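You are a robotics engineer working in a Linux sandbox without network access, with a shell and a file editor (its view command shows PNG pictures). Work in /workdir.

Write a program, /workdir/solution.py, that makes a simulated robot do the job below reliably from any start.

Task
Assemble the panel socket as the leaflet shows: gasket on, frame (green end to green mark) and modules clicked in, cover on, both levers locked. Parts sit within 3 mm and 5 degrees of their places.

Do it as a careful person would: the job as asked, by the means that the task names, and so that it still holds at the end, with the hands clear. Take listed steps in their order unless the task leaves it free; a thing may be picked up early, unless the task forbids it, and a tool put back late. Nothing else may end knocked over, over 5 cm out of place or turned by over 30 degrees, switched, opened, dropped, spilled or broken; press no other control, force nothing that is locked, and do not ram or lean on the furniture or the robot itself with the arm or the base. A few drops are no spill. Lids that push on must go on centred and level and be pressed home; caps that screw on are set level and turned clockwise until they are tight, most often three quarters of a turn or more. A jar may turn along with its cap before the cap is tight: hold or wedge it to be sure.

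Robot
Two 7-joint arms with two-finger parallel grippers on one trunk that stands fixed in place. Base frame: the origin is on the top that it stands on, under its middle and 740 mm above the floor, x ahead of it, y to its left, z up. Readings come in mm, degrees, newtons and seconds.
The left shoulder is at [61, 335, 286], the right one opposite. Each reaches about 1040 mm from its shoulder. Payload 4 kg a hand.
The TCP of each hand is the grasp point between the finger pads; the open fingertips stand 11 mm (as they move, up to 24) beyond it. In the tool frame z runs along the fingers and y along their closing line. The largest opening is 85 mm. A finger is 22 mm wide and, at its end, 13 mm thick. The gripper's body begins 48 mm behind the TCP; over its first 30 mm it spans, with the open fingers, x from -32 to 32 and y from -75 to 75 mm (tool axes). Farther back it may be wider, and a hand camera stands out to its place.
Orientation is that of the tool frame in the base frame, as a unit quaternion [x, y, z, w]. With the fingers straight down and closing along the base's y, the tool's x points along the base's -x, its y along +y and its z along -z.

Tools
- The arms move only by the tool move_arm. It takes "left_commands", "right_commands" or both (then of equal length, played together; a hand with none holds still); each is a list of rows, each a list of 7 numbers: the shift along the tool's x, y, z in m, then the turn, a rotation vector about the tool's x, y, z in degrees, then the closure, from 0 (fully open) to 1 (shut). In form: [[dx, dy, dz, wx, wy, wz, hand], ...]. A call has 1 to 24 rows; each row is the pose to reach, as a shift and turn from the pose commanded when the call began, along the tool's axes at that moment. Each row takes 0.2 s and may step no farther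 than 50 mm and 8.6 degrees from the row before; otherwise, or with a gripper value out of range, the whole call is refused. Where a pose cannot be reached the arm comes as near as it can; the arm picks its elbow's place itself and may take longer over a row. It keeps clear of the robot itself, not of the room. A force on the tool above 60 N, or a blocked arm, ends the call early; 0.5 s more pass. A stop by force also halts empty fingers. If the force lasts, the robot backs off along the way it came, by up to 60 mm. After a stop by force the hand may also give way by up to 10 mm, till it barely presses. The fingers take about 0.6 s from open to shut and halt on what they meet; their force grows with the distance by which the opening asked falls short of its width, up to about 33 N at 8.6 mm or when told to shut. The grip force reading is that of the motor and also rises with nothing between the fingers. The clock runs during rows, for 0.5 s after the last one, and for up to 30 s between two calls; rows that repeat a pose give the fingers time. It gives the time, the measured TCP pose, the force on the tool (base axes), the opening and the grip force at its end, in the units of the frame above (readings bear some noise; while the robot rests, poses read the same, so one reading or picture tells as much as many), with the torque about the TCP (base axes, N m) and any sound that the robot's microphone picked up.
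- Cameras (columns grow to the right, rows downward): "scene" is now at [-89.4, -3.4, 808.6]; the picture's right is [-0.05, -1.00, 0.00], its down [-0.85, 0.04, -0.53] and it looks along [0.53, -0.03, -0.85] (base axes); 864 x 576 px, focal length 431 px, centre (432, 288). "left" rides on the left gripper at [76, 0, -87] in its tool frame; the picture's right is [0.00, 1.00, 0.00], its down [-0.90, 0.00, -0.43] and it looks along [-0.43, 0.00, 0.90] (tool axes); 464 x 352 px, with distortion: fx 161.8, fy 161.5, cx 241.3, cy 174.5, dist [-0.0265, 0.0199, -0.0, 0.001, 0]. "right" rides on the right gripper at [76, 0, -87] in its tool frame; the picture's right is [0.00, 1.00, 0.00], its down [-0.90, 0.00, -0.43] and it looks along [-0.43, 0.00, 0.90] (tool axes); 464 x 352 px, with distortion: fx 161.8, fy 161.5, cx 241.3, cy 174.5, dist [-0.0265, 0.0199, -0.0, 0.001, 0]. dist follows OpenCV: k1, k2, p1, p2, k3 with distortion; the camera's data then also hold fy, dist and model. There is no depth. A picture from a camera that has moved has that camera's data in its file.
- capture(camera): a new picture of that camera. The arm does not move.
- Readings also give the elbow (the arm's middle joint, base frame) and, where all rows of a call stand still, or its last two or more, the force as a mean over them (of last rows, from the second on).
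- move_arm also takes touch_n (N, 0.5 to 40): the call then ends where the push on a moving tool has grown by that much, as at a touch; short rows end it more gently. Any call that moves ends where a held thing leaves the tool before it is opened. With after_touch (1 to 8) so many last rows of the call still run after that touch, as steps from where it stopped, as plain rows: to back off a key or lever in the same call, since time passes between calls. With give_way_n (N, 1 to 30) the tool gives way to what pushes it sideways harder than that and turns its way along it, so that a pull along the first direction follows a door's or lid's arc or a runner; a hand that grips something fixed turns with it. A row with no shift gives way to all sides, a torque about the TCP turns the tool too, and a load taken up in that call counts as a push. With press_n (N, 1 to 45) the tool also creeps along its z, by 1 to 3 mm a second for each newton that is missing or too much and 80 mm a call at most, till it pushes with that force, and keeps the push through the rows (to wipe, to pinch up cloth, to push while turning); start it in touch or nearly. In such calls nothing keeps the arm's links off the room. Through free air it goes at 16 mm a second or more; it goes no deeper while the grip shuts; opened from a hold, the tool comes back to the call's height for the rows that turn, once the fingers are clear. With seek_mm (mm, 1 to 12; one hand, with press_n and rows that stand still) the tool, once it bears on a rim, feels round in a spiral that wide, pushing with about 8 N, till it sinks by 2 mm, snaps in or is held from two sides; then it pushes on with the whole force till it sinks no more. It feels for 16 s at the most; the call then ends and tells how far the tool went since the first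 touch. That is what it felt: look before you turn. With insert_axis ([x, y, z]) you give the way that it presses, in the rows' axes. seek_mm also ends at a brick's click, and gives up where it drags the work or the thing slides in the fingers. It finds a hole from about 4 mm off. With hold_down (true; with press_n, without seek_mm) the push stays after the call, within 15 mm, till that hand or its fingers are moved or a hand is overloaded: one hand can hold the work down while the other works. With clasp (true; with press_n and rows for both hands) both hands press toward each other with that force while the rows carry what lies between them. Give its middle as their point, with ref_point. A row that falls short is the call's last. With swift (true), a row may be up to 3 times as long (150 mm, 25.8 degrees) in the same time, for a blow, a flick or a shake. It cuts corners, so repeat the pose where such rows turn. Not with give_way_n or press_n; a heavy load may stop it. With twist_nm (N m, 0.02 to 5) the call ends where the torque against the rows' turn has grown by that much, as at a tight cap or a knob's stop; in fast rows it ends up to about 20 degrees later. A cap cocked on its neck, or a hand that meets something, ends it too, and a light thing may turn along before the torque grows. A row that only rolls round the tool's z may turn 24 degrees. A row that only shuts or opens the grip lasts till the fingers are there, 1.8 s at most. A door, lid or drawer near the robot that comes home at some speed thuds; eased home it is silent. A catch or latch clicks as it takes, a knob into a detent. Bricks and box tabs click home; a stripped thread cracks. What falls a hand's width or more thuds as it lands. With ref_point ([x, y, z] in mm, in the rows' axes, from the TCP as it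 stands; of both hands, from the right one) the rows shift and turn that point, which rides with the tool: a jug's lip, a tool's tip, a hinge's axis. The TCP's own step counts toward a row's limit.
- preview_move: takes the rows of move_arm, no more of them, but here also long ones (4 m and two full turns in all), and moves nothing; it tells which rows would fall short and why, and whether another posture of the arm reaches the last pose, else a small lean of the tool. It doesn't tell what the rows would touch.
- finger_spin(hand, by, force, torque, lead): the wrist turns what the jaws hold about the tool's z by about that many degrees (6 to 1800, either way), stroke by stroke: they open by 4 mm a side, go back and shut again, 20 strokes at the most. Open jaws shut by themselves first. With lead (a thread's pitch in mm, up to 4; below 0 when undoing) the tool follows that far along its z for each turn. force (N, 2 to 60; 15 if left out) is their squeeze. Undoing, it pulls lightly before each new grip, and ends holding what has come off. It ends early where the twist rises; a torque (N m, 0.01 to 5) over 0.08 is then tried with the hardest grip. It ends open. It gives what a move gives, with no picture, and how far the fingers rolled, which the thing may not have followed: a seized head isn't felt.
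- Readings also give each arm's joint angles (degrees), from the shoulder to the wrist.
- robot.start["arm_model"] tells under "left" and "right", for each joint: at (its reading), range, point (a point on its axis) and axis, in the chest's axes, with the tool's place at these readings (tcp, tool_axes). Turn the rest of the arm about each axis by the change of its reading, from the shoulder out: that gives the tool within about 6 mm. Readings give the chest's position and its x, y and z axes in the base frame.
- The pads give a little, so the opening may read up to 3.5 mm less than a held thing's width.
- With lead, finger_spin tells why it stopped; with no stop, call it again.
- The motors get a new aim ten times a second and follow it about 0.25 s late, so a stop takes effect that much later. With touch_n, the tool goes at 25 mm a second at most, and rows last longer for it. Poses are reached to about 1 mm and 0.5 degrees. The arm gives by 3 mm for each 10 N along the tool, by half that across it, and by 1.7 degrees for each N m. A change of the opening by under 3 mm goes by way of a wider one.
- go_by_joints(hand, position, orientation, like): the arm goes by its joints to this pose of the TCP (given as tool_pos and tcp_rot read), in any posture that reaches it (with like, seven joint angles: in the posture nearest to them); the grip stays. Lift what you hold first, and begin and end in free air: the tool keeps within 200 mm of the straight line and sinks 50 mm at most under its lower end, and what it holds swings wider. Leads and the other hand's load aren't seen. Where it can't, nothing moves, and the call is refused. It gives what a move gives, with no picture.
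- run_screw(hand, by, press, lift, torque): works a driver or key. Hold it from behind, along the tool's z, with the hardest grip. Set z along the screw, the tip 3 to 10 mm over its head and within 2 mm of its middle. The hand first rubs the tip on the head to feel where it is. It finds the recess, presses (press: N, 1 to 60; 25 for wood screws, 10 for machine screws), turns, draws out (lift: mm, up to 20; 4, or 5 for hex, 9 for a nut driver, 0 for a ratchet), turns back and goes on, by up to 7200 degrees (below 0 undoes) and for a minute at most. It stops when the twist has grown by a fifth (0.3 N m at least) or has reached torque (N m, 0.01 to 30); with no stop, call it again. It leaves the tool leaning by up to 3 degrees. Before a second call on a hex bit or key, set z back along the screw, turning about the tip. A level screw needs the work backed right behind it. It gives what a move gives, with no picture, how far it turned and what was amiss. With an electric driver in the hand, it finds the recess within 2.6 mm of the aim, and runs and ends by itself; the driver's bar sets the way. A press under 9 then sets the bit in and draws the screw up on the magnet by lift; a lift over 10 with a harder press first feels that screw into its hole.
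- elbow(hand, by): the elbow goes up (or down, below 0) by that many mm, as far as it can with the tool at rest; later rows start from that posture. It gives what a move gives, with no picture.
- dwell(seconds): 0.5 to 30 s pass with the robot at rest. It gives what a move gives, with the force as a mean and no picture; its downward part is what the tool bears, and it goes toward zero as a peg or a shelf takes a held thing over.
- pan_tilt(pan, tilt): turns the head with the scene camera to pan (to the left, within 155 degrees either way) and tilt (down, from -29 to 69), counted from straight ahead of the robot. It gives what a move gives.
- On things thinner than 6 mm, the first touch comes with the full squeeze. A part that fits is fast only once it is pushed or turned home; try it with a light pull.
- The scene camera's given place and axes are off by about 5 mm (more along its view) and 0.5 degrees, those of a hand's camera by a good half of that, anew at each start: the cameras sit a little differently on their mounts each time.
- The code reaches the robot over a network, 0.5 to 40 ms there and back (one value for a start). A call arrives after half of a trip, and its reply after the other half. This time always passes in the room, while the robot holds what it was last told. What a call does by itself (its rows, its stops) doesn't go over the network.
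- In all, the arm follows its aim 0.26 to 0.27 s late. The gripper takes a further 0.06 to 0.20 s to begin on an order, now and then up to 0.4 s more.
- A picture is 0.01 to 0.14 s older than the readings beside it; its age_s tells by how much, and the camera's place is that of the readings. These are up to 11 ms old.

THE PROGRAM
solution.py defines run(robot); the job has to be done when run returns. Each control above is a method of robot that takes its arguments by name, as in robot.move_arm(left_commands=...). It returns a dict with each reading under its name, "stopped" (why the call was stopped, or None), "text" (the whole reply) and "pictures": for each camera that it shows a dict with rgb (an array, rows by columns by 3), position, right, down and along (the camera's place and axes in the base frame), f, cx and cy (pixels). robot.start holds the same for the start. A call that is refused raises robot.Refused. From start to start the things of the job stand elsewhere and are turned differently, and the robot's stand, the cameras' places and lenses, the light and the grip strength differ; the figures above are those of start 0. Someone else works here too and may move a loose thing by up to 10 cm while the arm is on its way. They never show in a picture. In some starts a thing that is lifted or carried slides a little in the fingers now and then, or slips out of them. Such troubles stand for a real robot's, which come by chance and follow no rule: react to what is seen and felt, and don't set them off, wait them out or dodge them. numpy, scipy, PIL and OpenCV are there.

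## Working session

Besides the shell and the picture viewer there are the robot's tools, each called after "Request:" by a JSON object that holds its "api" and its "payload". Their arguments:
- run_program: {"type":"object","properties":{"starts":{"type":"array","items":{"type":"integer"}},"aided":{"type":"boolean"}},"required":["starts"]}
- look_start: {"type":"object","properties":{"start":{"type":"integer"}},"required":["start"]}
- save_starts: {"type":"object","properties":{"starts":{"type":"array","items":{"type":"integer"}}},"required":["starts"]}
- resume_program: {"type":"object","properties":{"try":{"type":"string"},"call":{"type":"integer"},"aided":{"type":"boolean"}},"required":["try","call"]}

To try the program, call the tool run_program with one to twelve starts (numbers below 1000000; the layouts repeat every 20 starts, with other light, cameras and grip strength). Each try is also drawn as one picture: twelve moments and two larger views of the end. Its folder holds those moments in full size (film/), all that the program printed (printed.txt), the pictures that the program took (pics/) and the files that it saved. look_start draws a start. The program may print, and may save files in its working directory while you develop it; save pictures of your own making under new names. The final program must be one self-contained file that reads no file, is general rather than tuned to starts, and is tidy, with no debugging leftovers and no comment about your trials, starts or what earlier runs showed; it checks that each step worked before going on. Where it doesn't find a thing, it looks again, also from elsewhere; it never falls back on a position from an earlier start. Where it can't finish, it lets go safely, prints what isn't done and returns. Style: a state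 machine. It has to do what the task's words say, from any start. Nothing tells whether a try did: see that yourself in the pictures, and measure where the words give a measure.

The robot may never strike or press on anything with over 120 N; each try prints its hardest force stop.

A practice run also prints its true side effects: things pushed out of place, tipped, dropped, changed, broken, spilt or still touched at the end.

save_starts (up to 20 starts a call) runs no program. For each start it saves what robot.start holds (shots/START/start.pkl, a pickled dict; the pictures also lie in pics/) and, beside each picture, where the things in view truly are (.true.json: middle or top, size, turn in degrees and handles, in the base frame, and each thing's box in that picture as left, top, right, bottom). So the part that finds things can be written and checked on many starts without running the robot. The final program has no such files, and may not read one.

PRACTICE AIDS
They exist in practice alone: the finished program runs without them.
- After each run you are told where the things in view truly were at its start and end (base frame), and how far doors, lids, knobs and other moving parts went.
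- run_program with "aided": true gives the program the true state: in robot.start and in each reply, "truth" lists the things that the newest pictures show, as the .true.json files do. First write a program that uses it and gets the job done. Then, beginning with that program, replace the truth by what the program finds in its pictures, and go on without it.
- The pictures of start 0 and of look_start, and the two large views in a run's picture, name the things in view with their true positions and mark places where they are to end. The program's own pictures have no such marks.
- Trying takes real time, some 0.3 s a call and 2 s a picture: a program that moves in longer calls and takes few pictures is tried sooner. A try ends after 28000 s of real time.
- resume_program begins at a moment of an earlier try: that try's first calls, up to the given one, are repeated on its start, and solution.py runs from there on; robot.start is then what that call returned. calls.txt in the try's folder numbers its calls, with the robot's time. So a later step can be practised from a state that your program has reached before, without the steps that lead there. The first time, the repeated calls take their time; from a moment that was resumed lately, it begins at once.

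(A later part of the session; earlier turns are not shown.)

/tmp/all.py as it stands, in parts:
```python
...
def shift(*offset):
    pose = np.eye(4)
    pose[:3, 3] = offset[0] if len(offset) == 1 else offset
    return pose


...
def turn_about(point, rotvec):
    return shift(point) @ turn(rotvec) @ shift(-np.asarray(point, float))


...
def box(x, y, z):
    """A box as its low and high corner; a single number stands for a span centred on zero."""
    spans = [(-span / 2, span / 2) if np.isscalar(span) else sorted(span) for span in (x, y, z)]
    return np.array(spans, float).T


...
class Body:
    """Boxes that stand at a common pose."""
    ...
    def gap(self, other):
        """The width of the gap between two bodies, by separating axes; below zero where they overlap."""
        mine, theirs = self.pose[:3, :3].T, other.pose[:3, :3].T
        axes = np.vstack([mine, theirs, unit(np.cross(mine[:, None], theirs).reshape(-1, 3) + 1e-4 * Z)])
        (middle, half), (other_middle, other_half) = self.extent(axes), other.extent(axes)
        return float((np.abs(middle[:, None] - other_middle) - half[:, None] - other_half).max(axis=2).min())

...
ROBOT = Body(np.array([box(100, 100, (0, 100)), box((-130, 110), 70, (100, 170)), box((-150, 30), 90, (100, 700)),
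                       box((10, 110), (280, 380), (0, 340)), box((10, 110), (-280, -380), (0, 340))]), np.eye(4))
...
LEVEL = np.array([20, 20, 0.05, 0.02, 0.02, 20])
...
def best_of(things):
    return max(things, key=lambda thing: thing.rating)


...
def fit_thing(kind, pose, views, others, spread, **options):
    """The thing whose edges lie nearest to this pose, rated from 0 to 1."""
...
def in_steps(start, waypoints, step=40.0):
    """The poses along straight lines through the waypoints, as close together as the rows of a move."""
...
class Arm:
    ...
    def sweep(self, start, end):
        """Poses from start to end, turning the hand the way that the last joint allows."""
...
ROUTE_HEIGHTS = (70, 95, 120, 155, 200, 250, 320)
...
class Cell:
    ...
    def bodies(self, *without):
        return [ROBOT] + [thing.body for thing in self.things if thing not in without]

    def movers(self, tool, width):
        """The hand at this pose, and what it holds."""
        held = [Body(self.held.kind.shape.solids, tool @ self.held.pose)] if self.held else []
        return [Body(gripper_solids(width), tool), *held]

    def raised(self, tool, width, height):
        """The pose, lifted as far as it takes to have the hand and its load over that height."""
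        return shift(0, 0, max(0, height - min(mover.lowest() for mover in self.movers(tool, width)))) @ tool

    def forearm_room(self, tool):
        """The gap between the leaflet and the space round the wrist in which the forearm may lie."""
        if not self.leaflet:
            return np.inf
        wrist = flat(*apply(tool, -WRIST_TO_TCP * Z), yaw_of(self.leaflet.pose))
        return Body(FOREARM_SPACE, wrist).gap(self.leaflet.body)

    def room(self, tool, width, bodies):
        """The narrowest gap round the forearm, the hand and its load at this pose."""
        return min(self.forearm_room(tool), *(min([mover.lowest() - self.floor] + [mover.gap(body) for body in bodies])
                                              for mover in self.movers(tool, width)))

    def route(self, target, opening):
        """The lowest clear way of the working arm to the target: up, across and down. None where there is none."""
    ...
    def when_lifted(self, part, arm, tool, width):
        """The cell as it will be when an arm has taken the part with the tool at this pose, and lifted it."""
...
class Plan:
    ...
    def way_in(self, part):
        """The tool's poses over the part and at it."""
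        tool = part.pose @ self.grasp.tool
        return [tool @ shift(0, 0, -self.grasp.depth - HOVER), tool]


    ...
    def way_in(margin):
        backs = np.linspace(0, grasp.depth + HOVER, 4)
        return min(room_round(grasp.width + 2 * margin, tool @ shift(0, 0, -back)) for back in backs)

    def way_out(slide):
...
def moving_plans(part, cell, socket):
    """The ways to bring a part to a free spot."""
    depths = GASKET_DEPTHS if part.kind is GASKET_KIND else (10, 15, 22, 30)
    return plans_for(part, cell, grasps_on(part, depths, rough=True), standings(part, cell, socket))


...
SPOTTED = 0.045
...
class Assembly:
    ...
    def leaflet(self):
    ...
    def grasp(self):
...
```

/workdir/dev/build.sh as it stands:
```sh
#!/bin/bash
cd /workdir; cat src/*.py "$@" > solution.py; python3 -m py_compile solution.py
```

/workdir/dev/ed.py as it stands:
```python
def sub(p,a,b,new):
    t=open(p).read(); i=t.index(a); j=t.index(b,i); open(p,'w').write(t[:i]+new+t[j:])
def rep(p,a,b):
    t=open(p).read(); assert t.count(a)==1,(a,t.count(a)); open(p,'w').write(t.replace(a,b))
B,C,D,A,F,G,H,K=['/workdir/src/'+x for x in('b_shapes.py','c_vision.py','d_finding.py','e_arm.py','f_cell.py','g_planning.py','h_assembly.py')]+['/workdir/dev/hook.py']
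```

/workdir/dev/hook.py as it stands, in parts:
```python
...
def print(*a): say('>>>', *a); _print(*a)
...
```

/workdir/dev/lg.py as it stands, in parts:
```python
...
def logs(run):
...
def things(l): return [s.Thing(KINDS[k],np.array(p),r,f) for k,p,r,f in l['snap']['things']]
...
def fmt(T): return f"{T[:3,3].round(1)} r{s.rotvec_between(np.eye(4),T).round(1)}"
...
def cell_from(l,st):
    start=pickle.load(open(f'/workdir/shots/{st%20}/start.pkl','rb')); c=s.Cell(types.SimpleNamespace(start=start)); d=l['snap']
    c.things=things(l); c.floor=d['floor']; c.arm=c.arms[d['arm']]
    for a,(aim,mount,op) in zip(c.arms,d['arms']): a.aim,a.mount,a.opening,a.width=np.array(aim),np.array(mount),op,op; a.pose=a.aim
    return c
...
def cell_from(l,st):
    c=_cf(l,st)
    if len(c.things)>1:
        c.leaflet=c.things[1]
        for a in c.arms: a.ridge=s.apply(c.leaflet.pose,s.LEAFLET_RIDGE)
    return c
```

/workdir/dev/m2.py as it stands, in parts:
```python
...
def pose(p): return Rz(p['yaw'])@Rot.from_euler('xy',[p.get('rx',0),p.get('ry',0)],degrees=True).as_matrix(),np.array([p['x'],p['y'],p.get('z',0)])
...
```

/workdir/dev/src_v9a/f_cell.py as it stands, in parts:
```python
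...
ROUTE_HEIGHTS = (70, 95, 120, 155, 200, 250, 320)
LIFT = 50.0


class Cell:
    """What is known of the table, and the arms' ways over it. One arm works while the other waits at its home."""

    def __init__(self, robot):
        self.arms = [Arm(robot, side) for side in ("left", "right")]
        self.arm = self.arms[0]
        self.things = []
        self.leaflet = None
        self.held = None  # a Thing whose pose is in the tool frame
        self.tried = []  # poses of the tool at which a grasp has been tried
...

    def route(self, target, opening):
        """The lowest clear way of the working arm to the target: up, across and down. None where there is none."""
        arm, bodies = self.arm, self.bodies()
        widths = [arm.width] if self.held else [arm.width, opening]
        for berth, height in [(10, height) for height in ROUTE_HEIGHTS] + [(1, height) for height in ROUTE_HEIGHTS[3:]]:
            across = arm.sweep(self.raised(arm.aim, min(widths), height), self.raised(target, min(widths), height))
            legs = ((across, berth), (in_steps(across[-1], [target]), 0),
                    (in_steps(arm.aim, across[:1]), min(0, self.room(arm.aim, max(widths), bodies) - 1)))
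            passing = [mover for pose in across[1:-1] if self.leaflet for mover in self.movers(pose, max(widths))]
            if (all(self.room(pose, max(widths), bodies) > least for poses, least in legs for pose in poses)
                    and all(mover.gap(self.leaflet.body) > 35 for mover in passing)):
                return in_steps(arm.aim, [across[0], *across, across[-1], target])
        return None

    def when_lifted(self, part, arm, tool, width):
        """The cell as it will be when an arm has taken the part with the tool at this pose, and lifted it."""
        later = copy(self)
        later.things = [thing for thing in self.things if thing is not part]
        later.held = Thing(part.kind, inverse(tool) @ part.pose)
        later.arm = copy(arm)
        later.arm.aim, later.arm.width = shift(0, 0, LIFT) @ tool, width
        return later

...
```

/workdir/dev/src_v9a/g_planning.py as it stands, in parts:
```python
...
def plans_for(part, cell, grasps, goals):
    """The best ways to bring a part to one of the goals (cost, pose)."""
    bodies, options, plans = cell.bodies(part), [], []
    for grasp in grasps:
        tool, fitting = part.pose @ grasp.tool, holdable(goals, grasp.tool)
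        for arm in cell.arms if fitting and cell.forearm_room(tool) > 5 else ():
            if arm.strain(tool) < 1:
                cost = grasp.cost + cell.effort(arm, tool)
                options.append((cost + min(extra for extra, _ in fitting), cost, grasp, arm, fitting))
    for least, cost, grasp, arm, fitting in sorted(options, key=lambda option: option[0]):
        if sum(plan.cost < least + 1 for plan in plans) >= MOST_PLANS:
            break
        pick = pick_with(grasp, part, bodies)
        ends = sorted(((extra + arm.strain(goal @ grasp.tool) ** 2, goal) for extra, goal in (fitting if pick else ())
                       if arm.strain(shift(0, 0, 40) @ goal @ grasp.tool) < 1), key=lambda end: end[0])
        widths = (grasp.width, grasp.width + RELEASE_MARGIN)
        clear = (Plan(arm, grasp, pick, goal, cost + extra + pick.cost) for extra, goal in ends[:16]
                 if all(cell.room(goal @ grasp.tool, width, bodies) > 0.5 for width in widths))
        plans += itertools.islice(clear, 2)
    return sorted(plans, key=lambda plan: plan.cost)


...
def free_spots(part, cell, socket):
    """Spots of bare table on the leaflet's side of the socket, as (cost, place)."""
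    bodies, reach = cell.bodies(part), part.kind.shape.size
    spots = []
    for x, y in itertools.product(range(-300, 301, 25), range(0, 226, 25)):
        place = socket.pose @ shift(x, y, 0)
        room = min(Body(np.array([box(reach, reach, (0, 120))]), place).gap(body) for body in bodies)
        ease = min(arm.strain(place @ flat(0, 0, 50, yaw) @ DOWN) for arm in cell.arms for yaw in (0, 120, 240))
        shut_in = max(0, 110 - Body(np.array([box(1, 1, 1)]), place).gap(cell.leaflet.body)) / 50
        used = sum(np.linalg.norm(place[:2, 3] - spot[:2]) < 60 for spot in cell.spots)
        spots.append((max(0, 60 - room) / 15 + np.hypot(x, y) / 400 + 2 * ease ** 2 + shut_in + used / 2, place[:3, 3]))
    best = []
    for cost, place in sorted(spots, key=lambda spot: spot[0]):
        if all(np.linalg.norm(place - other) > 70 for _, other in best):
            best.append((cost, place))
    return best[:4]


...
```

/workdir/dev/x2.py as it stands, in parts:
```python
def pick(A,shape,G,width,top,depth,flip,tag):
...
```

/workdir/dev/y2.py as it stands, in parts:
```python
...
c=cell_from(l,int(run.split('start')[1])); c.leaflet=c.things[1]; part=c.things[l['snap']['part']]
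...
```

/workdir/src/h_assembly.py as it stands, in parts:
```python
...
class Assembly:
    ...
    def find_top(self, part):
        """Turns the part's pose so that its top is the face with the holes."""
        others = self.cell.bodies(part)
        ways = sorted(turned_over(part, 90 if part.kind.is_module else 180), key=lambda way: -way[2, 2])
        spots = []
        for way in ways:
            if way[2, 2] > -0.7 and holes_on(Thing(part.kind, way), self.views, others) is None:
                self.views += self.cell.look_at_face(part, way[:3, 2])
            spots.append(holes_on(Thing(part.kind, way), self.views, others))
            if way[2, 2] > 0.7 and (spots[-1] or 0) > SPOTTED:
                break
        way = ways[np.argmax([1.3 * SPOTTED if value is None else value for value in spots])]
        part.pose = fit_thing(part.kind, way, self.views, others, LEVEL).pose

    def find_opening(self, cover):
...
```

```bash
cd /workdir/dev; export OMP_NUM_THREADS=1; python3 y2.py 032_start74 1140 2>&1 | cut -c1-250 & python3 z4.py 032_start72 474 486 > /tmp/z4.txt 2>&1; wait; cut -c1-250 /tmp/z4.txt | head -14; grep -B3 -A3 "there is no way to take" ../runs/032_start70/dev.txt | head -12 | cut -c1-200
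```

```text
cover [102.9  75.8  40.9] r[-115.6  137.9    0. ] [102.9  75.8  20.4]
308
[(np.float64(0.8882919002219934), array([ 566. , -388.8,    0. ])), (np.float64(2.5286180408543806), array([ 459.7, -176.7,    0. ])), (np.float64(2.634603214358251), array([ 406.6, -123.8,   -0. ])), (np.float64(3.6173474933415366), array([ 565.9, -
('gap leaflet', 30) 1
('gap leaflet', 45) 15
('gap leaflet', 60) 14
('gap robot', 0) 14
('gap robot', 15) 38
('gap robot', 30) 39
('gap robot', 45) 19
('gap robot', 60) 1
('ok', 0) 11
('ok', 15) 16
('ok', 30) 1
('pick', 30) 1
('strain', 0) 11
('strain', 15) 18
('strain', 30) 34
('strain', 45) 34
('strain', 60) 41
24 3.3678836822509766
right 14.8 [ 566.  -368.3   62. ] r[ 69.3  69.3 -69.3]
right 14.9 [ 566.  -409.3   62. ] r[-69.3  69.3  69.3]
right 21.6 [ 566.  -388.8   41. ] r[127.3 127.3   0. ]
right 21.6 [ 566.  -388.8   41. ] r[ 127.3 -127.3   -0. ]
right 21.6 [ 566.  -388.8   41. ] r[127.3 127.3   0. ]
[192.4   0.7   7.5] r[-69.3  69.3  69.3] [193.1  34.4  59.9] r[ 69.9  69.1 -69.8] [192.8  10.4  79.8] r[-109.5  111.    29.6]
left 11.7 [192.4  17.7  25. ] r[-127.3  127.3   -0. ] -> [388.9 106.3  50. ] r[-68.9 166.3   0. ] True
   70 across 14 leaf 44 fore 87 down 25 up 14 14
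   155 across 35 leaf 79 fore 172 down 25 up 14 14
   250 across 80 leaf 119 fore 267 down 25 up 14 14
left 11.7 [192.4  17.7  28.5] r[-127.3  127.3   -0. ] -> [388.9 106.3  53.5] r[-68.9 166.3   0. ] True
   70 across 14 leaf 44 fore 90 down 25 up 14 14
   155 across 35 leaf 81 fore 175 down 25 up 14 14
   250 across 80 leaf 119 fore 270 down 25 up 14 14
left 11.9 [192.4  17.7  24.7] r[-180.    0.   -0.] -> [194.3  18.3  49.7] r[-127.3  127.3   -0. ] True
   70 across 13 leaf 46 fore 86 down 16 up 44 44
   155 across 33 leaf 69 fore 171 down 16 up 44 44
   250 across 80 leaf 109 fore 266 down 16 up 44 44
left 11.9 [192.4  17.7  28.1] r[-180.    0.   -0.] -> [194.3  18.3  53.1] r[-127.3  127.3   -0. ] True
[583 1059s]     holes [ 0.6 -0.8 -0. ] 0.157
[583 1059s]     holes [ 0.6 -0.8 -0. ] 0.157
[583 1059s]   look blue module 0.57 [-269.  265.    8.] tilt90 err[-0.4 -0.1  0.5] tilt90 5
[583 1059s] >>> approach: there is no way to take the blue module
[588 1086s]     elbow left 46 [ -60. -100.   41.] [ 0.5 -0.4  0.1] [-102.   18. -118.  102.   16.   87.   70.] 
[590 1092s]     elbow left 49 [ 58. -75.  48.] [0.4 0.5 0.2] [-106.   19.  -58.   78.   16.   91.   74.] 
[592 1096s]    recover -> CHOOSE 
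--
[629 1182s]     elbow left 51 [ 51. -76.  45.] [ 0.  -0.1  0. ] [-107.   22.  -63.   78.   19.   92.   72.] 
[635 1194s]     holes [-0.6  0.8 -0. ] None
[635 1194s]   look blue module 0.74 [-269.  265.    8.] tilt90 err[-0.4  0.   0.4] tilt90 6
[635 1194s] >>> approach: there is no way to take the blue module
```

```bash
cd /workdir/dev; export OMP_NUM_THREADS=1; cat > z6.py <<'E'
from lg import *
run,c1=sys.argv[1],int(sys.argv[2])
L=logs(run); st=int(run.split('start')[1])
l=[l for l in L if l['calls']<=c1][-1]; cell=cell_from(l,st)
part=cell.things[l['snap']['part']]
if len(sys.argv)>3: part.pose=part.pose@s.turn_about(part.kind.shape.middle,float(sys.argv[3])*s.X)
def why(c,tgt,opening):
    arm=c.arm; B=c.bodies(); w=[arm.width] if c.held else [arm.width,opening]; out=[]
    N=['robot']+[t.kind.name[:4] for t in c.things]
    def worst(poses):
        g=[(min(m.gap(b) for m in c.movers(q,max(w))),n) for q in poses for b,n in zip(B,N)]+[(c.forearm_room(q),'fore') for q in poses]
        g=min(g); return f'{g[0]:.0f}{g[1]}'
    for h in (95,155,250,320):
        ac=arm.sweep(c.raised(arm.aim,min(w),h),c.raised(tgt,min(w),h))
        out.append(f"h{h}: up {worst(s.in_steps(arm.aim,ac[:1]))} ac {worst(ac)} lf {min(m.gap(c.leaflet.body) for q in ac[1:-1] or ac for m in c.movers(q,max(w))):.0f} dn {worst(s.in_steps(ac[-1],[tgt]))}")
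    return ' | '.join(out)
plans=s.moving_plans(part,cell,cell.things[0]); print(len(plans),fmt(part.pose))
for p in plans[:16:3]:
    over,tool=p.way_in(part); later=cell.when_lifted(part,p.arm,tool,p.grasp.width); tgt=s.shift(0,0,25)@p.goal@p.grasp.tool
    print(p.arm.side,round(p.cost,1),fmt(tool),'->',fmt(tgt))
    print('   on',later.route(tgt,0) is not None,why(later,tgt,0))
    a=cell.arm; cell.arm=p.arm; print('   to',cell.route(over,p.pick.opening) is not None,why(cell,over,p.pick.opening)); cell.arm=a
E
python3 z6.py 032_start74 1140 | cut -c1-260 & python3 z6.py 032_start72 474 180 > /tmp/z.txt; wait; cut -c1-260 /tmp/z.txt; python3 y2.py 032_start70 583 | cut -c1-150
```

```text
24 [102.9  75.8  40.9] r[-115.6  137.9    0. ]
right 14.8 [99.6 57.2 54.3] r[120.8 101.2 -32.3] -> [ 566.  -354.9   68.2] r[ 90.7 -90.7  52.4]
   on False h95: up -23robot ac -32robot lf 7 dn 61stan | h155: up -23robot ac -17robot lf 35 dn 61stan | h250: up -23robot ac 20robot lf 80 dn 61stan | h320: up -23robot ac 20robot lf 112 dn 61stan
   to True h95: up 27robot ac 0robot lf 49 dn 1robot | h155: up 27robot ac 13robot lf 71 dn 1robot | h250: up 27robot ac 23robot lf 111 dn 1robot | h320: up 27robot ac 23robot lf 143 dn 1robot
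right 21.6 [104.9  87.4  51.5] r[-137.9 -115.6   -0. ] -> [ 566.  -377.    76.6] r[-127.3 -127.3    0. ]
   on False h95: up -23robot ac -23robot lf -3 dn 68stan | h155: up -23robot ac -12robot lf 27 dn 68stan | h250: up -23robot ac 23robot lf 71 dn 68stan | h320: up -23robot ac 23robot lf 106 dn 68stan
   to True h95: up 27robot ac 1robot lf 52 dn 13robot | h155: up 27robot ac 15robot lf 75 dn 13robot | h250: up 27robot ac 21robot lf 112 dn 13robot | h320: up 27robot ac 21robot lf 144 dn 13robot
right 21.6 [104.9  87.4  39.5] r[-137.9 -115.6   -0. ] -> [ 566.  -400.6   64.6] r[-127.3  127.3   -0. ]
   on False h95: up -23robot ac -31robot lf -8 dn 56fore | h155: up -23robot ac -15robot lf 22 dn 56fore | h250: up -23robot ac 23robot lf 69 dn 56fore | h320: up -23robot ac 23robot lf 102 dn 56fore
   to True h95: up 27robot ac 1robot lf 52 dn 13robot | h155: up 27robot ac 15robot lf 75 dn 13robot | h250: up 27robot ac 21robot lf 112 dn 13robot | h320: up 27robot ac 21robot lf 144 dn 13robot
right 21.6 [104.9  87.4  31.5] r[-137.9 -115.6   -0. ] -> [ 566.  -377.    56.6] r[-127.3 -127.3    0. ]
   on False h95: up -23robot ac -23robot lf -3 dn 54fore | h155: up -23robot ac -12robot lf 27 dn 54fore | h250: up -23robot ac 23robot lf 71 dn 54fore | h320: up -23robot ac 23robot lf 106 dn 54fore
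   to True h95: up 27robot ac 1robot lf 52 dn 13robot | h155: up 27robot ac 15robot lf 75 dn 13robot | h250: up 27robot ac 21robot lf 112 dn 13robot | h320: up 27robot ac 21robot lf 144 dn 13robot
right 21.8 [107.   99.   46.6] r[-137.9 -115.6   -0. ] -> [ 566.  -412.3   71.6] r[-127.3  127.3   -0. ]
   on False h95: up -23robot ac -33robot lf -12 dn 63fore | h155: up -23robot ac -15robot lf 18 dn 63fore | h250: up -23robot ac 25robot lf 65 dn 63fore | h320: up -23robot ac 25robot lf 100 dn 63fore
   to True h95: up 27robot ac 7robot lf 57 dn 24robot | h155: up 27robot ac 19robot lf 80 dn 24robot | h250: up 27robot ac 23robot lf 116 dn 24robot | h320: up 27robot ac 23robot lf 147 dn 24robot
right 21.8 [107.   99.   39.6] r[-137.9 -115.6   -0. ] -> [ 566.  -365.2   64.6] r[-127.3 -127.3    0. ]
   on False h95: up -23robot ac -23robot lf -3 dn 65fore | h155: up -23robot ac -12robot lf 27 dn 65fore | h250: up -23robot ac 25robot lf 71 dn 65fore | h320: up -23robot ac 25robot lf 106 dn 65fore
   to True h95: up 27robot ac 7robot lf 57 dn 24robot | h155: up 27robot ac 19robot lf 80 dn 24robot | h250: up 27robot ac 23robot lf 116 dn 24robot | h320: up 27robot ac 23robot lf 147 dn 24robot
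16 [192.4  34.7   7.5] r[ 69.3  69.3 -69.3]
left 2.3 [192.4  10.7  27.4] r[-110.4  110.4   29.6] -> [374.8  92.2  48.9] r[-128.7  -53.3  -74.3]
   on True h95: up 14robot ac -12fore lf 65 dn 2fore | h155: up 14robot ac 30fore lf 95 dn 2fore | h250: up 14robot ac 39robot lf 140 dn 2fore | h320: up 14robot ac 39robot lf 166 dn 2fore
   to True h95: up 19robot ac -9robot lf 129 dn 8robot | h155: up 20robot ac 15robot lf 135 dn 8robot | h250: up 27robot ac 18robot lf 139 dn 8robot | h320: up 27robot ac 18robot lf 157 dn 8robot
left 3.0 [192.4   8.8  25.9] r[-100.8  100.8   41.8] -> [402.  119.4  50.8] r[  52.4 -126.5   21.7]
   on True h95: up 14robot ac 14robot lf 53 dn 31yell | h155: up 14robot ac 32robot lf 79 dn 31yell | h250: up 14robot ac 80robot lf 120 dn 31yell | h320: up 14robot ac 94robot lf 150 dn 31yell
   to True h95: up 19robot ac -9robot lf 137 dn 8robot | h155: up 20robot ac 14robot lf 139 dn 8robot | h250: up 27robot ac 15robot lf 152 dn 8robot | h320: up 27robot ac 15robot lf 172 dn 8robot
left 3.2 [192.4  10.7  27.4] r[-110.4  110.4   29.6] -> [214.2  18.3  48.9] r[  -0. -120.   -0.]
   on True h95: up 14robot ac 11robot lf 48 dn 39leaf | h155: up 14robot ac 35robot lf 71 dn 39leaf | h250: up 14robot ac 80robot lf 107 dn 39leaf | h320: up 14robot ac 80robot lf 141 dn 39leaf
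   to True h95: up 19robot ac -9robot lf 129 dn 8robot | h155: up 20robot ac 15robot lf 135 dn 8robot | h250: up 27robot ac 18robot lf 139 dn 8robot | h320: up 27robot ac 18robot lf 157 dn 8robot
left 3.6 [192.4   6.1  27.4] r[-110.4  110.4   29.6] -> [214.2  18.3  53.5] r[  -0. -120.   -0.]
   on True h95: up 14robot ac 11robot lf 50 dn 41leaf | h155: up 14robot ac 35robot lf 73 dn 41leaf | h250: up 14robot ac 80robot lf 110 dn 41leaf | h320: up 14robot ac 80robot lf 143 dn 41leaf
   to True h95: up 19robot ac -8robot lf 130 dn 8robot | h155: up 20robot ac 15robot lf 136 dn 8robot | h250: up 27robot ac 20robot lf 141 dn 8robot | h320: up 27robot ac 20robot lf 160 dn 8robot
left 3.8 [192.4  11.5  30.8] r[-110.4  110.4   29.6] -> [217.7  18.3  48.1] r[  -0. -120.   -0.]
   on True h95: up 14robot ac 12robot lf 49 dn 39leaf | h155: up 14robot ac 35robot lf 72 dn 39leaf | h250: up 14robot ac 80robot lf 109 dn 39leaf | h320: up 14robot ac 81robot lf 142 dn 39leaf
   to True h95: up 19robot ac -9robot lf 126 dn 8robot | h155: up 20robot ac 15robot lf 134 dn 8robot | h250: up 27robot ac 18robot lf 138 dn 8robot | h320: up 27robot ac 18robot lf 155 dn 8robot
left 4.1 [192.4   6.9  30.8] r[-110.4  110.4   29.6] -> [217.7  18.3  52.7] r[  -0. -120.   -0.]
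   on True h95: up 14robot ac 12robot lf 51 dn 40leaf | h155: up 14robot ac 35robot lf 74 dn 40leaf | h250: up 14robot ac 80robot lf 111 dn 40leaf | h320: up 14robot ac 81robot lf 145 dn 40leaf
   to True h95: up 19robot ac -9robot lf 130 dn 8robot | h155: up 20robot ac 15robot lf 135 dn 8robot | h250: up 27robot ac 19robot lf 140 dn 8robot | h320: up 27robot ac 19robot lf 158 dn 8robot
blue module [ 91.9 -51.8   7.5] r[-40.6 -83.2 -40.6] [ 81.4 -38.4   7.5]
1080
[(np.float64(1.4820100524142195), array([194.3, -52.6,  -0.1])), (np.float64(1.6311244590198521), array([ 141.2, -105.6,   -0.1])), (np.float64(2.1518
('gap leaflet', 45) 30
('gap leaflet', 60) 40
('gap robot', 0) 120
('gap robot', 15) 220
('gap robot', 30) 189
('gap robot', 45) 139
('gap robot', 60) 96
('gap stand', 60) 16
('ok', 30) 1
('ok', 45) 11
('ok', 60) 4
('strain', 15) 20
('strain', 30) 50
('strain', 45) 60
('strain', 60) 84
40 5.449786186218262
left 17.5 [ 124.2 -105.6    7.4] r[127.3  -0.  127.3]
left 17.6 [ 124.2 -105.6    7.4] r[127.3  -0.  127.3]
left 17.6 [ 124.2 -105.6    7.4] r[127.3  -0.  127.3]
left 17.7 [ 124.2 -105.6    7.4] r[127.3  -0.  127.3]
left 18.0 [ 124.2 -105.6    7.4] r[127.3  -0.  127.3]
```

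```bash
cd /workdir/runs; grep -v "holes\|elbow\|preview" 032_start75/dev.txt | sed -n '/DROP gasket\|DROP frame/,/CHOOSE orange/p' | cut -c1-190 | head -70; echo ...; grep -v "holes\|elbow\|preview" 032_start75/dev.txt | grep -B4 "isn't under" | cut -c1-190
```

```text
[165 281s] DROP frame 16 21 [44. 18. 95.]
[167 283s] >>> insert: dropped
[174 296s]    recover -> CHOOSE 
[174 296s] CHOOSE frame cpu93
[202 344s]     found 0.29 t180 err[-1.2  6.7 -7. ] tilt90 | 0.13 t128 err[-44.2  29.   39.4] tilt90 | 0.08 t0 err[ 63.2 -62.5   5. ] tilt90
[214 387s]     found 0.31 t160 err[0.2 4.1 2.4] tilt90
[226 400s]     found 0.09 t140 err[-43.9  42.   30.4] tilt90
[238 414s]     found 0.06 t0 err[ 70.6 -67.7   9. ] tilt90
[238 414s] >>> search: the frame isn't found
[245 436s]    recover -> CHOOSE 
[245 436s] CHOOSE frame cpu162
[269 463s]     found 0.37 t72 err[ 53.8 -76.6 125.7] tilt90 | 0.31 t79 err[ 84.5 -69.9  88.6] tilt90 | 0.22 t117 err[  38.5 -106.3  127.4] tilt90
[281 506s]     found 0.21 t92 err[ 61.4 -79.1 123.9] tilt90 | 0.07 t0 err[ 80.2 -81.8   5. ] tilt90
[295 525s]     found 0.09 t74 err[ 86.7 -68.5  65.8] tilt90 | 0.02 t0 err[ 80.4 -82.8  -7. ] tilt90
[307 542s]     found 0.13 t94 err[  19.7 -108.7  138.3] tilt90 | 0.01 t0 err[  23.8 -141.3   -7. ] tilt90
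[307 542s] >>> search: the frame isn't found
[313 557s]    recover -> CHOOSE 
[313 557s] CHOOSE frame cpu242
[334 586s]     found 0.30 t180 err[-0.6  5.  -7. ] tilt90 | 0.07 t0 err[ 66.  -64.5   5. ] tilt90 | 0.01 t8 err[   9.  -126.6    3.7] tilt90
[346 628s]     found 0.13 t180 err[-0.6  5.5 -7. ] tilt90
[358 642s]     found 0.06 t0 err[ 65.5 -62.8   4.9] tilt90
[358 642s] >>> search: the frame isn't found
[365 663s]    recover -> CHOOSE 
[365 663s] CHOOSE frame cpu319
[390 690s]     found 0.39 t101 err[ 46.8   4.8 104.1] tilt90 | 0.17 t80 err[ 49.7 -13.7  69.1] tilt90 | 0.16 t4 err[ 91.7 -73.7   3.8] tilt90
[405 736s]     found 0.06 t90 err[ 25.7 -10.   98.3] tilt90
[417 747s]     found 0.07 t69 err[32.1 -3.8 64.3] tilt90
[430 761s]     found 0.10 t5 err[ 71.4 -66.4  12. ] tilt90
[430 761s] >>> search: the frame isn't found
[436 782s]    recover -> CHOOSE 
[436 782s] CHOOSE frame cpu393
[462 823s]     found 0.40 t90 err[2.5 0.6 0.3] tilt90 | 0.08 t0 err[ 56.4 -52.5   9. ] tilt90 | 0.00 t0 err[  23.4 -117.2    4. ] tilt90
[476 867s]     found 0.41 t90 err[0.7 0.9 0.3] tilt90
[476 867s]    search -> ORIENT 
[492 886s]   look frame 0.41 [116. -44.  18.] tilt90 err[0.9 1.1 0.3] tilt90 6
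[495 896s]   plan right SET_DOWN cost15.3 g1.8 p0.2 w22.0 open38.0 d15.0 lean30 slide[0. 0. 0.]
[497 897s]     fit grasp 0.62 [-0.7  0.  -0.1] r[0.  0.6 0. ]
[502 904s]     in hand [ 0.3 -0.6  2.7] r[-0.1 -0.  -0.2] w22.0 sup0.75/0.88 err[ 2.1  1.3 -1.9] tilt90
[510 915s]     in hand [-2.1  0.5  0. ] r[ 0.  -0.8  0.2] w22.0 sup0.92/0.92 err[-1.   0.4 -1.9] tilt90
[512 919s]     move_arm  the force on the tool changed by as much as was asked; the c
[514 922s]    set_down -> LOOK 
[537 966s]   look frame 0.48 [ 28. 175.  54.] tilt90 err[-0.4  0.  -1.7] tilt90 4
[539 981s]   plan left SET_DOWN cost5.4 g1.5 p0.0 w36.6 open52.6 d15.0 lean30 slide[0. 0. 0.]
[541 982s]     fit grasp 0.57 [-0.   0.1 -1.5] r[-1.5 -0.  -0. ]
[546 990s]     in hand [-0.9  0.1  0.2] r[-0.1 -0.4  0.1] w36.5 sup0.64/0.66 err[-0.6 -1.1 -1. ] tilt90
[556 1007s]     in hand [ 0.5 -0.2 -0. ] r[ 0.   0.5 -0. ] w36.5 sup0.73/0.73 err[ 0.3 -1.2 -0.6] tilt0
[558 1012s]     move_arm  the force on the tool changed by as much as was asked; the c
[560 1014s]    set_down -> LOOK 
[578 1040s]   look frame 0.55 [-298.  228.   11.] tilt0 err[-3.4 -0.9  0. ] tilt0 2
[580 1046s]   plan right INSERT cost0.0 g0.0 p0.0 w36.6 open52.6 d8.0 lean0 slide[0. 0. 0.]
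[582 1046s]     fit grasp 0.51 [ 0.2 -1.2  0. ] r[-0.  0.  1.]
[588 1055s] >>> grasp: the frame has left the fingers
[594 1065s]    recover -> CHOOSE 
[594 1065s] CHOOSE frame cpu482
[616 1092s]     found 0.66 t0 err[ 0.3 -2.4 -0.1] tilt0 | 0.14 t7 err[ 43.3 120.6  12.9] tilt0
[628 1134s]     found 0.81 t0 err[ 0.5 -2.1 -0. ] tilt0
[628 1134s]    search -> ORIENT 
[628 1134s]   look frame 0.81 [-301.  225.   11.] tilt0 err[ 0.5 -2.1 -0. ] tilt0 3
[630 1140s]   plan right INSERT cost0.5 g0.5 p0.0 w36.6 open52.6 d8.0 lean0 slide[0. 0. 0.]
[632 1141s]     fit grasp 0.77 [-0.4  0.  -0. ] r[0.  0.  0.1]
[637 1149s]     in hand [ 0.5 -0.2  0.2] r[-0.1  0.6 -0. ] w36.4 sup0.85/0.85 err[ 0.5 -2.5 -0.2] tilt0
[641 1154s]     in hand [-0.  -0.   0.1] r[ 0.  -0.1  0.1] w36.4 sup0.78/0.78 err[ 1.6 -1.8  0. ] tilt1
[645 1161s]     down to 1.0 [ 1.2 -2.1  3. ] [-1.  -0.1]
[646 1162s]     move_arm snap 
[646 1162s]     down to 0.1 [ 0.7 -2.   3.3] [-0.9 -0. ]
[651 1168s]     press 20.1 [ 0.5 -0.5  0.1]
[652 1169s]     press 20.4 [0.7 0.4 0. ]
[653 1171s]     press 4.5 [ 0.3 -0.1 -0.2]
[654 1173s]     press -0.2 [-2.  -0.8 10.9]
[655 1174s]   pressed CHECK True
...
[1129 1892s]    search -> ORIENT 
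[1137 1901s]   look purple module 0.71 [-147.   59.   15.] tilt90 err[ 2.5 -0.6 -2.1] tilt180 5
[1143 1923s]   plan left SET_DOWN cost4.0 g1.0 p0.1 w15.0 open31.0 d15.0 lean30 slide[0. 0. 0.]
[1145 1924s]     fit grasp 0.82 [ 0.7 -0.  -6.5] r[-0.  -1.7  0. ]
[1145 1924s] >>> grasp: the purple module isn't under the hand
--
[1152 1937s] CHOOSE purple module cpu665
[1169 1957s]   look purple module 0.67 [-145.   61.   15.] tilt90 err[-0.3 -0.4 -2.1] tilt180 4
[1175 1981s]   plan left SET_DOWN cost3.9 g1.0 p0.0 w15.0 open31.0 d15.0 lean30 slide[0. 0. 0.]
[1177 1982s]     fit grasp 0.79 [ 0.6  0.  -9.1] r[-0.  -1.5 -0. ]
[1177 1982s] >>> grasp: the purple module isn't under the hand
--
[1183 1994s] CHOOSE purple module cpu677
[1201 2015s]   look purple module 0.64 [-146.   61.   15.] tilt90 err[ 0.8 -0.6 -2. ] tilt180 4
[1208 2038s]   plan left SET_DOWN cost3.9 g1.0 p0.0 w15.0 open31.0 d15.0 lean30 slide[0. 0. 0.]
[1210 2039s]     fit grasp 0.80 [ 0.4 -0.  -8.5] r[-0.  -0.4  0. ]
[1210 2039s] >>> grasp: the purple module isn't under the hand
```

```bash
cd /workdir/dev; export OMP_NUM_THREADS=1; cp -r ../src src_v9b; python3 - <<'E'
from ed import *
sub(F,'    def route(self, target, opening):','    def when_lifted','''    def route(self, target, opening):
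        """The lowest clear way of the working arm to the target: up, across and down. None where there is none."""
        ends = [self.arm.aim, target]
        return self.route_by(ends[:1], ends[1:], opening) or self.route_by(
            [ends[0], off_trunk(ends[0])], [off_trunk(ends[1]), ends[1]], opening)

    def route_by(self, way_out, way_in, opening):
        """A route that begins and ends with these poses."""
        arm, bodies = self.arm, self.bodies()
        widths = [arm.width] if self.held else [arm.width, opening]
        for berth, height in [(10, height) for height in ROUTE_HEIGHTS] + [(1, height) for height in ROUTE_HEIGHTS[3:]]:
            across = arm.sweep(*(self.raised(pose, min(widths), height) for pose in (way_out[-1], way_in[0])))
            up, down = in_steps(arm.aim, [*way_out[1:], across[0]]), in_steps(across[-1], way_in)
            legs = ((across, berth), (down, 0), (up, min(0, self.room(arm.aim, max(widths), bodies) - 1)))
            passing = [mover for pose in across[1:-1] if self.leaflet for mover in self.movers(pose, max(widths))]
            if (all(self.room(pose, max(widths), bodies) > least for poses, least in legs for pose in poses)
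                    and all(mover.gap(self.leaflet.body) > 35 for mover in passing)):
                return up + in_steps(across[0], [*across, across[-1]]) + down
        return None

''')
rep(F,'''class Cell:
''','''def off_trunk(pose):
    """The pose, moved ahead if it lies close to the robot's trunk, which overhangs the table."""
    return shift(max(0, TRUNK_BERTH - max(abs(pose[:2, 3]))) * X) @ pose


class Cell:
''')
rep(F,"LIFT = 50.0\n","LIFT = 50.0\nTRUNK_BERTH = 220.0\n")
rep(G,'''        clear = (Plan(arm, grasp, pick, goal, cost + extra + pick.cost) for extra, goal in ends[:16]
                 if all(cell.room(goal @ grasp.tool, width, bodies) > 0.5 for width in widths))
''','''        clear = (Plan(arm, grasp, pick, goal, cost + extra + pick.cost) for extra, goal in ends[:16]
                 if cell.forearm_room(goal @ grasp.tool) > 15
                 and all(cell.room(goal @ grasp.tool, width, bodies) > 0.5 for width in widths))
''')
rep(H,'''        way = ways[np.argmax([1.3 * SPOTTED if value is None else value for value in spots])]
        part.pose = fit_thing(part.kind, way, self.views, others, LEVEL).pose
''','''        spots = [1.3 * SPOTTED if value is None else value for value in spots]
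        likeliest = [way for way, value in zip(ways, spots) if value == max(spots)]
        part.pose = best_of(fit_thing(part.kind, way, self.views, others, LEVEL) for way in likeliest).pose
''')
E
python3 z6.py 032_start74 1140 | cut -c1-100 & python3 z6.py 032_start70 583 > /tmp/z.txt; wait; cut -c1-230 /tmp/z.txt
```

```text
24 [102.9  75.8  40.9] r[-115.6  137.9    0. ]
right 14.8 [99.6 57.2 54.3] r[120.8 101.2 -32.3] -> [ 566.  -354.9   68.2] r[ 90.7 -90.7  52.4]
   on True h95: up -23robot ac -32robot lf 7 dn 61stan | h155: up -23robot ac -17robot lf 35 dn 61st
   to True h95: up 27robot ac 0robot lf 49 dn 1robot | h155: up 27robot ac 13robot lf 71 dn 1robot |
right 21.6 [104.9  87.4  51.5] r[-137.9 -115.6   -0. ] -> [ 566.  -377.    76.6] r[-127.3 -127.3    
   on True h95: up -23robot ac -23robot lf -3 dn 68stan | h155: up -23robot ac -12robot lf 27 dn 68s
   to True h95: up 27robot ac 1robot lf 52 dn 13robot | h155: up 27robot ac 15robot lf 75 dn 13robot
right 21.6 [104.9  87.4  39.5] r[-137.9 -115.6   -0. ] -> [ 566.  -400.6   64.6] r[-127.3  127.3   -
   on True h95: up -23robot ac -31robot lf -8 dn 56fore | h155: up -23robot ac -15robot lf 22 dn 56f
   to True h95: up 27robot ac 1robot lf 52 dn 13robot | h155: up 27robot ac 15robot lf 75 dn 13robot
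right 21.6 [104.9  87.4  31.5] r[-137.9 -115.6   -0. ] -> [ 566.  -377.    56.6] r[-127.3 -127.3    
   on True h95: up -23robot ac -23robot lf -3 dn 54fore | h155: up -23robot ac -12robot lf 27 dn 54f
   to True h95: up 27robot ac 1robot lf 52 dn 13robot | h155: up 27robot ac 15robot lf 75 dn 13robot
right 21.8 [107.   99.   46.6] r[-137.9 -115.6   -0. ] -> [ 566.  -412.3   71.6] r[-127.3  127.3   -
   on True h95: up -23robot ac -33robot lf -12 dn 63fore | h155: up -23robot ac -15robot lf 18 dn 63
   to True h95: up 27robot ac 7robot lf 57 dn 24robot | h155: up 27robot ac 19robot lf 80 dn 24robot
right 21.8 [107.   99.   39.6] r[-137.9 -115.6   -0. ] -> [ 566.  -365.2   64.6] r[-127.3 -127.3    
   on True h95: up -23robot ac -23robot lf -3 dn 65fore | h155: up -23robot ac -12robot lf 27 dn 65f
   to True h95: up 27robot ac 7robot lf 57 dn 24robot | h155: up 27robot ac 19robot lf 80 dn 24robot
30 [ 91.9 -51.8   7.5] r[-40.6 -83.2 -40.6]
left 17.5 [ 96.9 -45.6  25. ] r[-154.3   34.3   63.9] -> [ 126.  -113.4   49.9] r[-31.7 131.9  13.1]
   on True h95: up -25robot ac -68robot lf 95 dn 23robot | h155: up -25robot ac -26robot lf 95 dn 23robot | h250: up -25robot ac -5robot lf 95 dn 23robot | h320: up -25robot ac 29robot lf 110 dn 23robot
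   to True h95: up 37robot ac 5robot lf 86 dn 21stan | h155: up 37robot ac 9robot lf 88 dn 16robot | h250: up 37robot ac 29robot lf 91 dn 16robot | h320: up 37robot ac 37robot lf 109 dn 16robot
left 17.7 [ 88.6 -41.7  25. ] r[-154.3   34.3   63.9] -> [ 134.1 -109.2   49.9] r[-31.7 131.9  13.1]
   on True h95: up -33robot ac -65robot lf 96 dn 23robot | h155: up -34robot ac -23robot lf 96 dn 23robot | h250: up -34robot ac -1robot lf 96 dn 23robot | h320: up -34robot ac 28robot lf 111 dn 23robot
   to True h95: up 37robot ac 3robot lf 87 dn 16robot | h155: up 37robot ac 10robot lf 89 dn 8robot | h250: up 37robot ac 31robot lf 91 dn 8robot | h320: up 37robot ac 37robot lf 107 dn 8robot
left 18.3 [ 97.  -45.6  28.5] r[-154.3   34.3   63.9] -> [ 125.9 -113.4   53.4] r[-31.7 131.9  13.1]
   on True h95: up -25robot ac -65robot lf 95 dn 23robot | h155: up -25robot ac -24robot lf 95 dn 23robot | h250: up -25robot ac -2robot lf 95 dn 23robot | h320: up -25robot ac 29robot lf 110 dn 23robot
   to True h95: up 37robot ac 4robot lf 86 dn 20robot | h155: up 37robot ac 9robot lf 88 dn 14robot | h250: up 37robot ac 30robot lf 91 dn 14robot | h320: up 37robot ac 37robot lf 110 dn 14robot
left 18.8 [ 98.8 -46.5  25.6] r[ -26.2 -117.7  -15.1] -> [177.2 -61.3  50.5] r[-141.3  -33.9  -81.6]
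   on False h95: up -25robot ac -99robot lf -30 dn -14robot | h155: up -25robot ac -99robot lf -1 dn -14robot | h250: up -25robot ac -99robot lf 45 dn -14robot | h320: up -25robot ac -99robot lf 93 dn -14robot
   to True h95: up 37robot ac 18robot lf 86 dn 26robot | h155: up 37robot ac 18robot lf 90 dn 21robot | h250: up 37robot ac 37robot lf 116 dn 21robot | h320: up 37robot ac 37robot lf 137 dn 21robot
left 19.5 [ 94.6 -44.5  25.6] r[ -26.2 -117.7  -15.1] -> [181.3 -59.2  50.5] r[-141.3  -33.9  -81.6]
   on False h95: up -29robot ac -98robot lf -30 dn -14robot | h155: up -29robot ac -98robot lf -1 dn -14robot | h250: up -29robot ac -98robot lf 45 dn -14robot | h320: up -29robot ac -98robot lf 90 dn -14robot
   to True h95: up 37robot ac 14robot lf 86 dn 24robot | h155: up 37robot ac 14robot lf 90 dn 17robot | h250: up 37robot ac 37robot lf 116 dn 17robot | h320: up 37robot ac 37robot lf 135 dn 17robot
left 20.8 [ 91.3 -51.1  27.4] r[-145.8   71.2   39.1] -> [210.3 -52.6  52.3] r[173.9   0.  -46.6]
   on True h95: up -18robot ac -18robot lf 66 dn 36sock | h155: up -19robot ac -15robot lf 78 dn 36sock | h250: up -19robot ac 26robot lf 101 dn 36sock | h320: up -19robot ac 26robot lf 114 dn 36sock
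   to True h95: up 37robot ac 18robot lf 112 dn 20robot | h155: up 37robot ac 18robot lf 112 dn 18robot | h250: up 37robot ac 35robot lf 122 dn 18robot | h320: up 37robot ac 35robot lf 138 dn 18robot
```

```bash
cd /workdir/dev; python3 - <<'E'
from ed import *
rep(G,'''        shut_in = max(0, 110 - Body(np.array([box(1, 1, 1)]), place).gap(cell.leaflet.body)) / 50
''','''        post = Body(np.array([box(1, 1, (0, 120))]), place)
        shut_in = sum(max(0, 110 - post.gap(tall)) for tall in (cell.leaflet.body, ROBOT)) / 50
''')
E
bash build.sh dev/hook.py dev/drop.py
```

```text
(no output)
```

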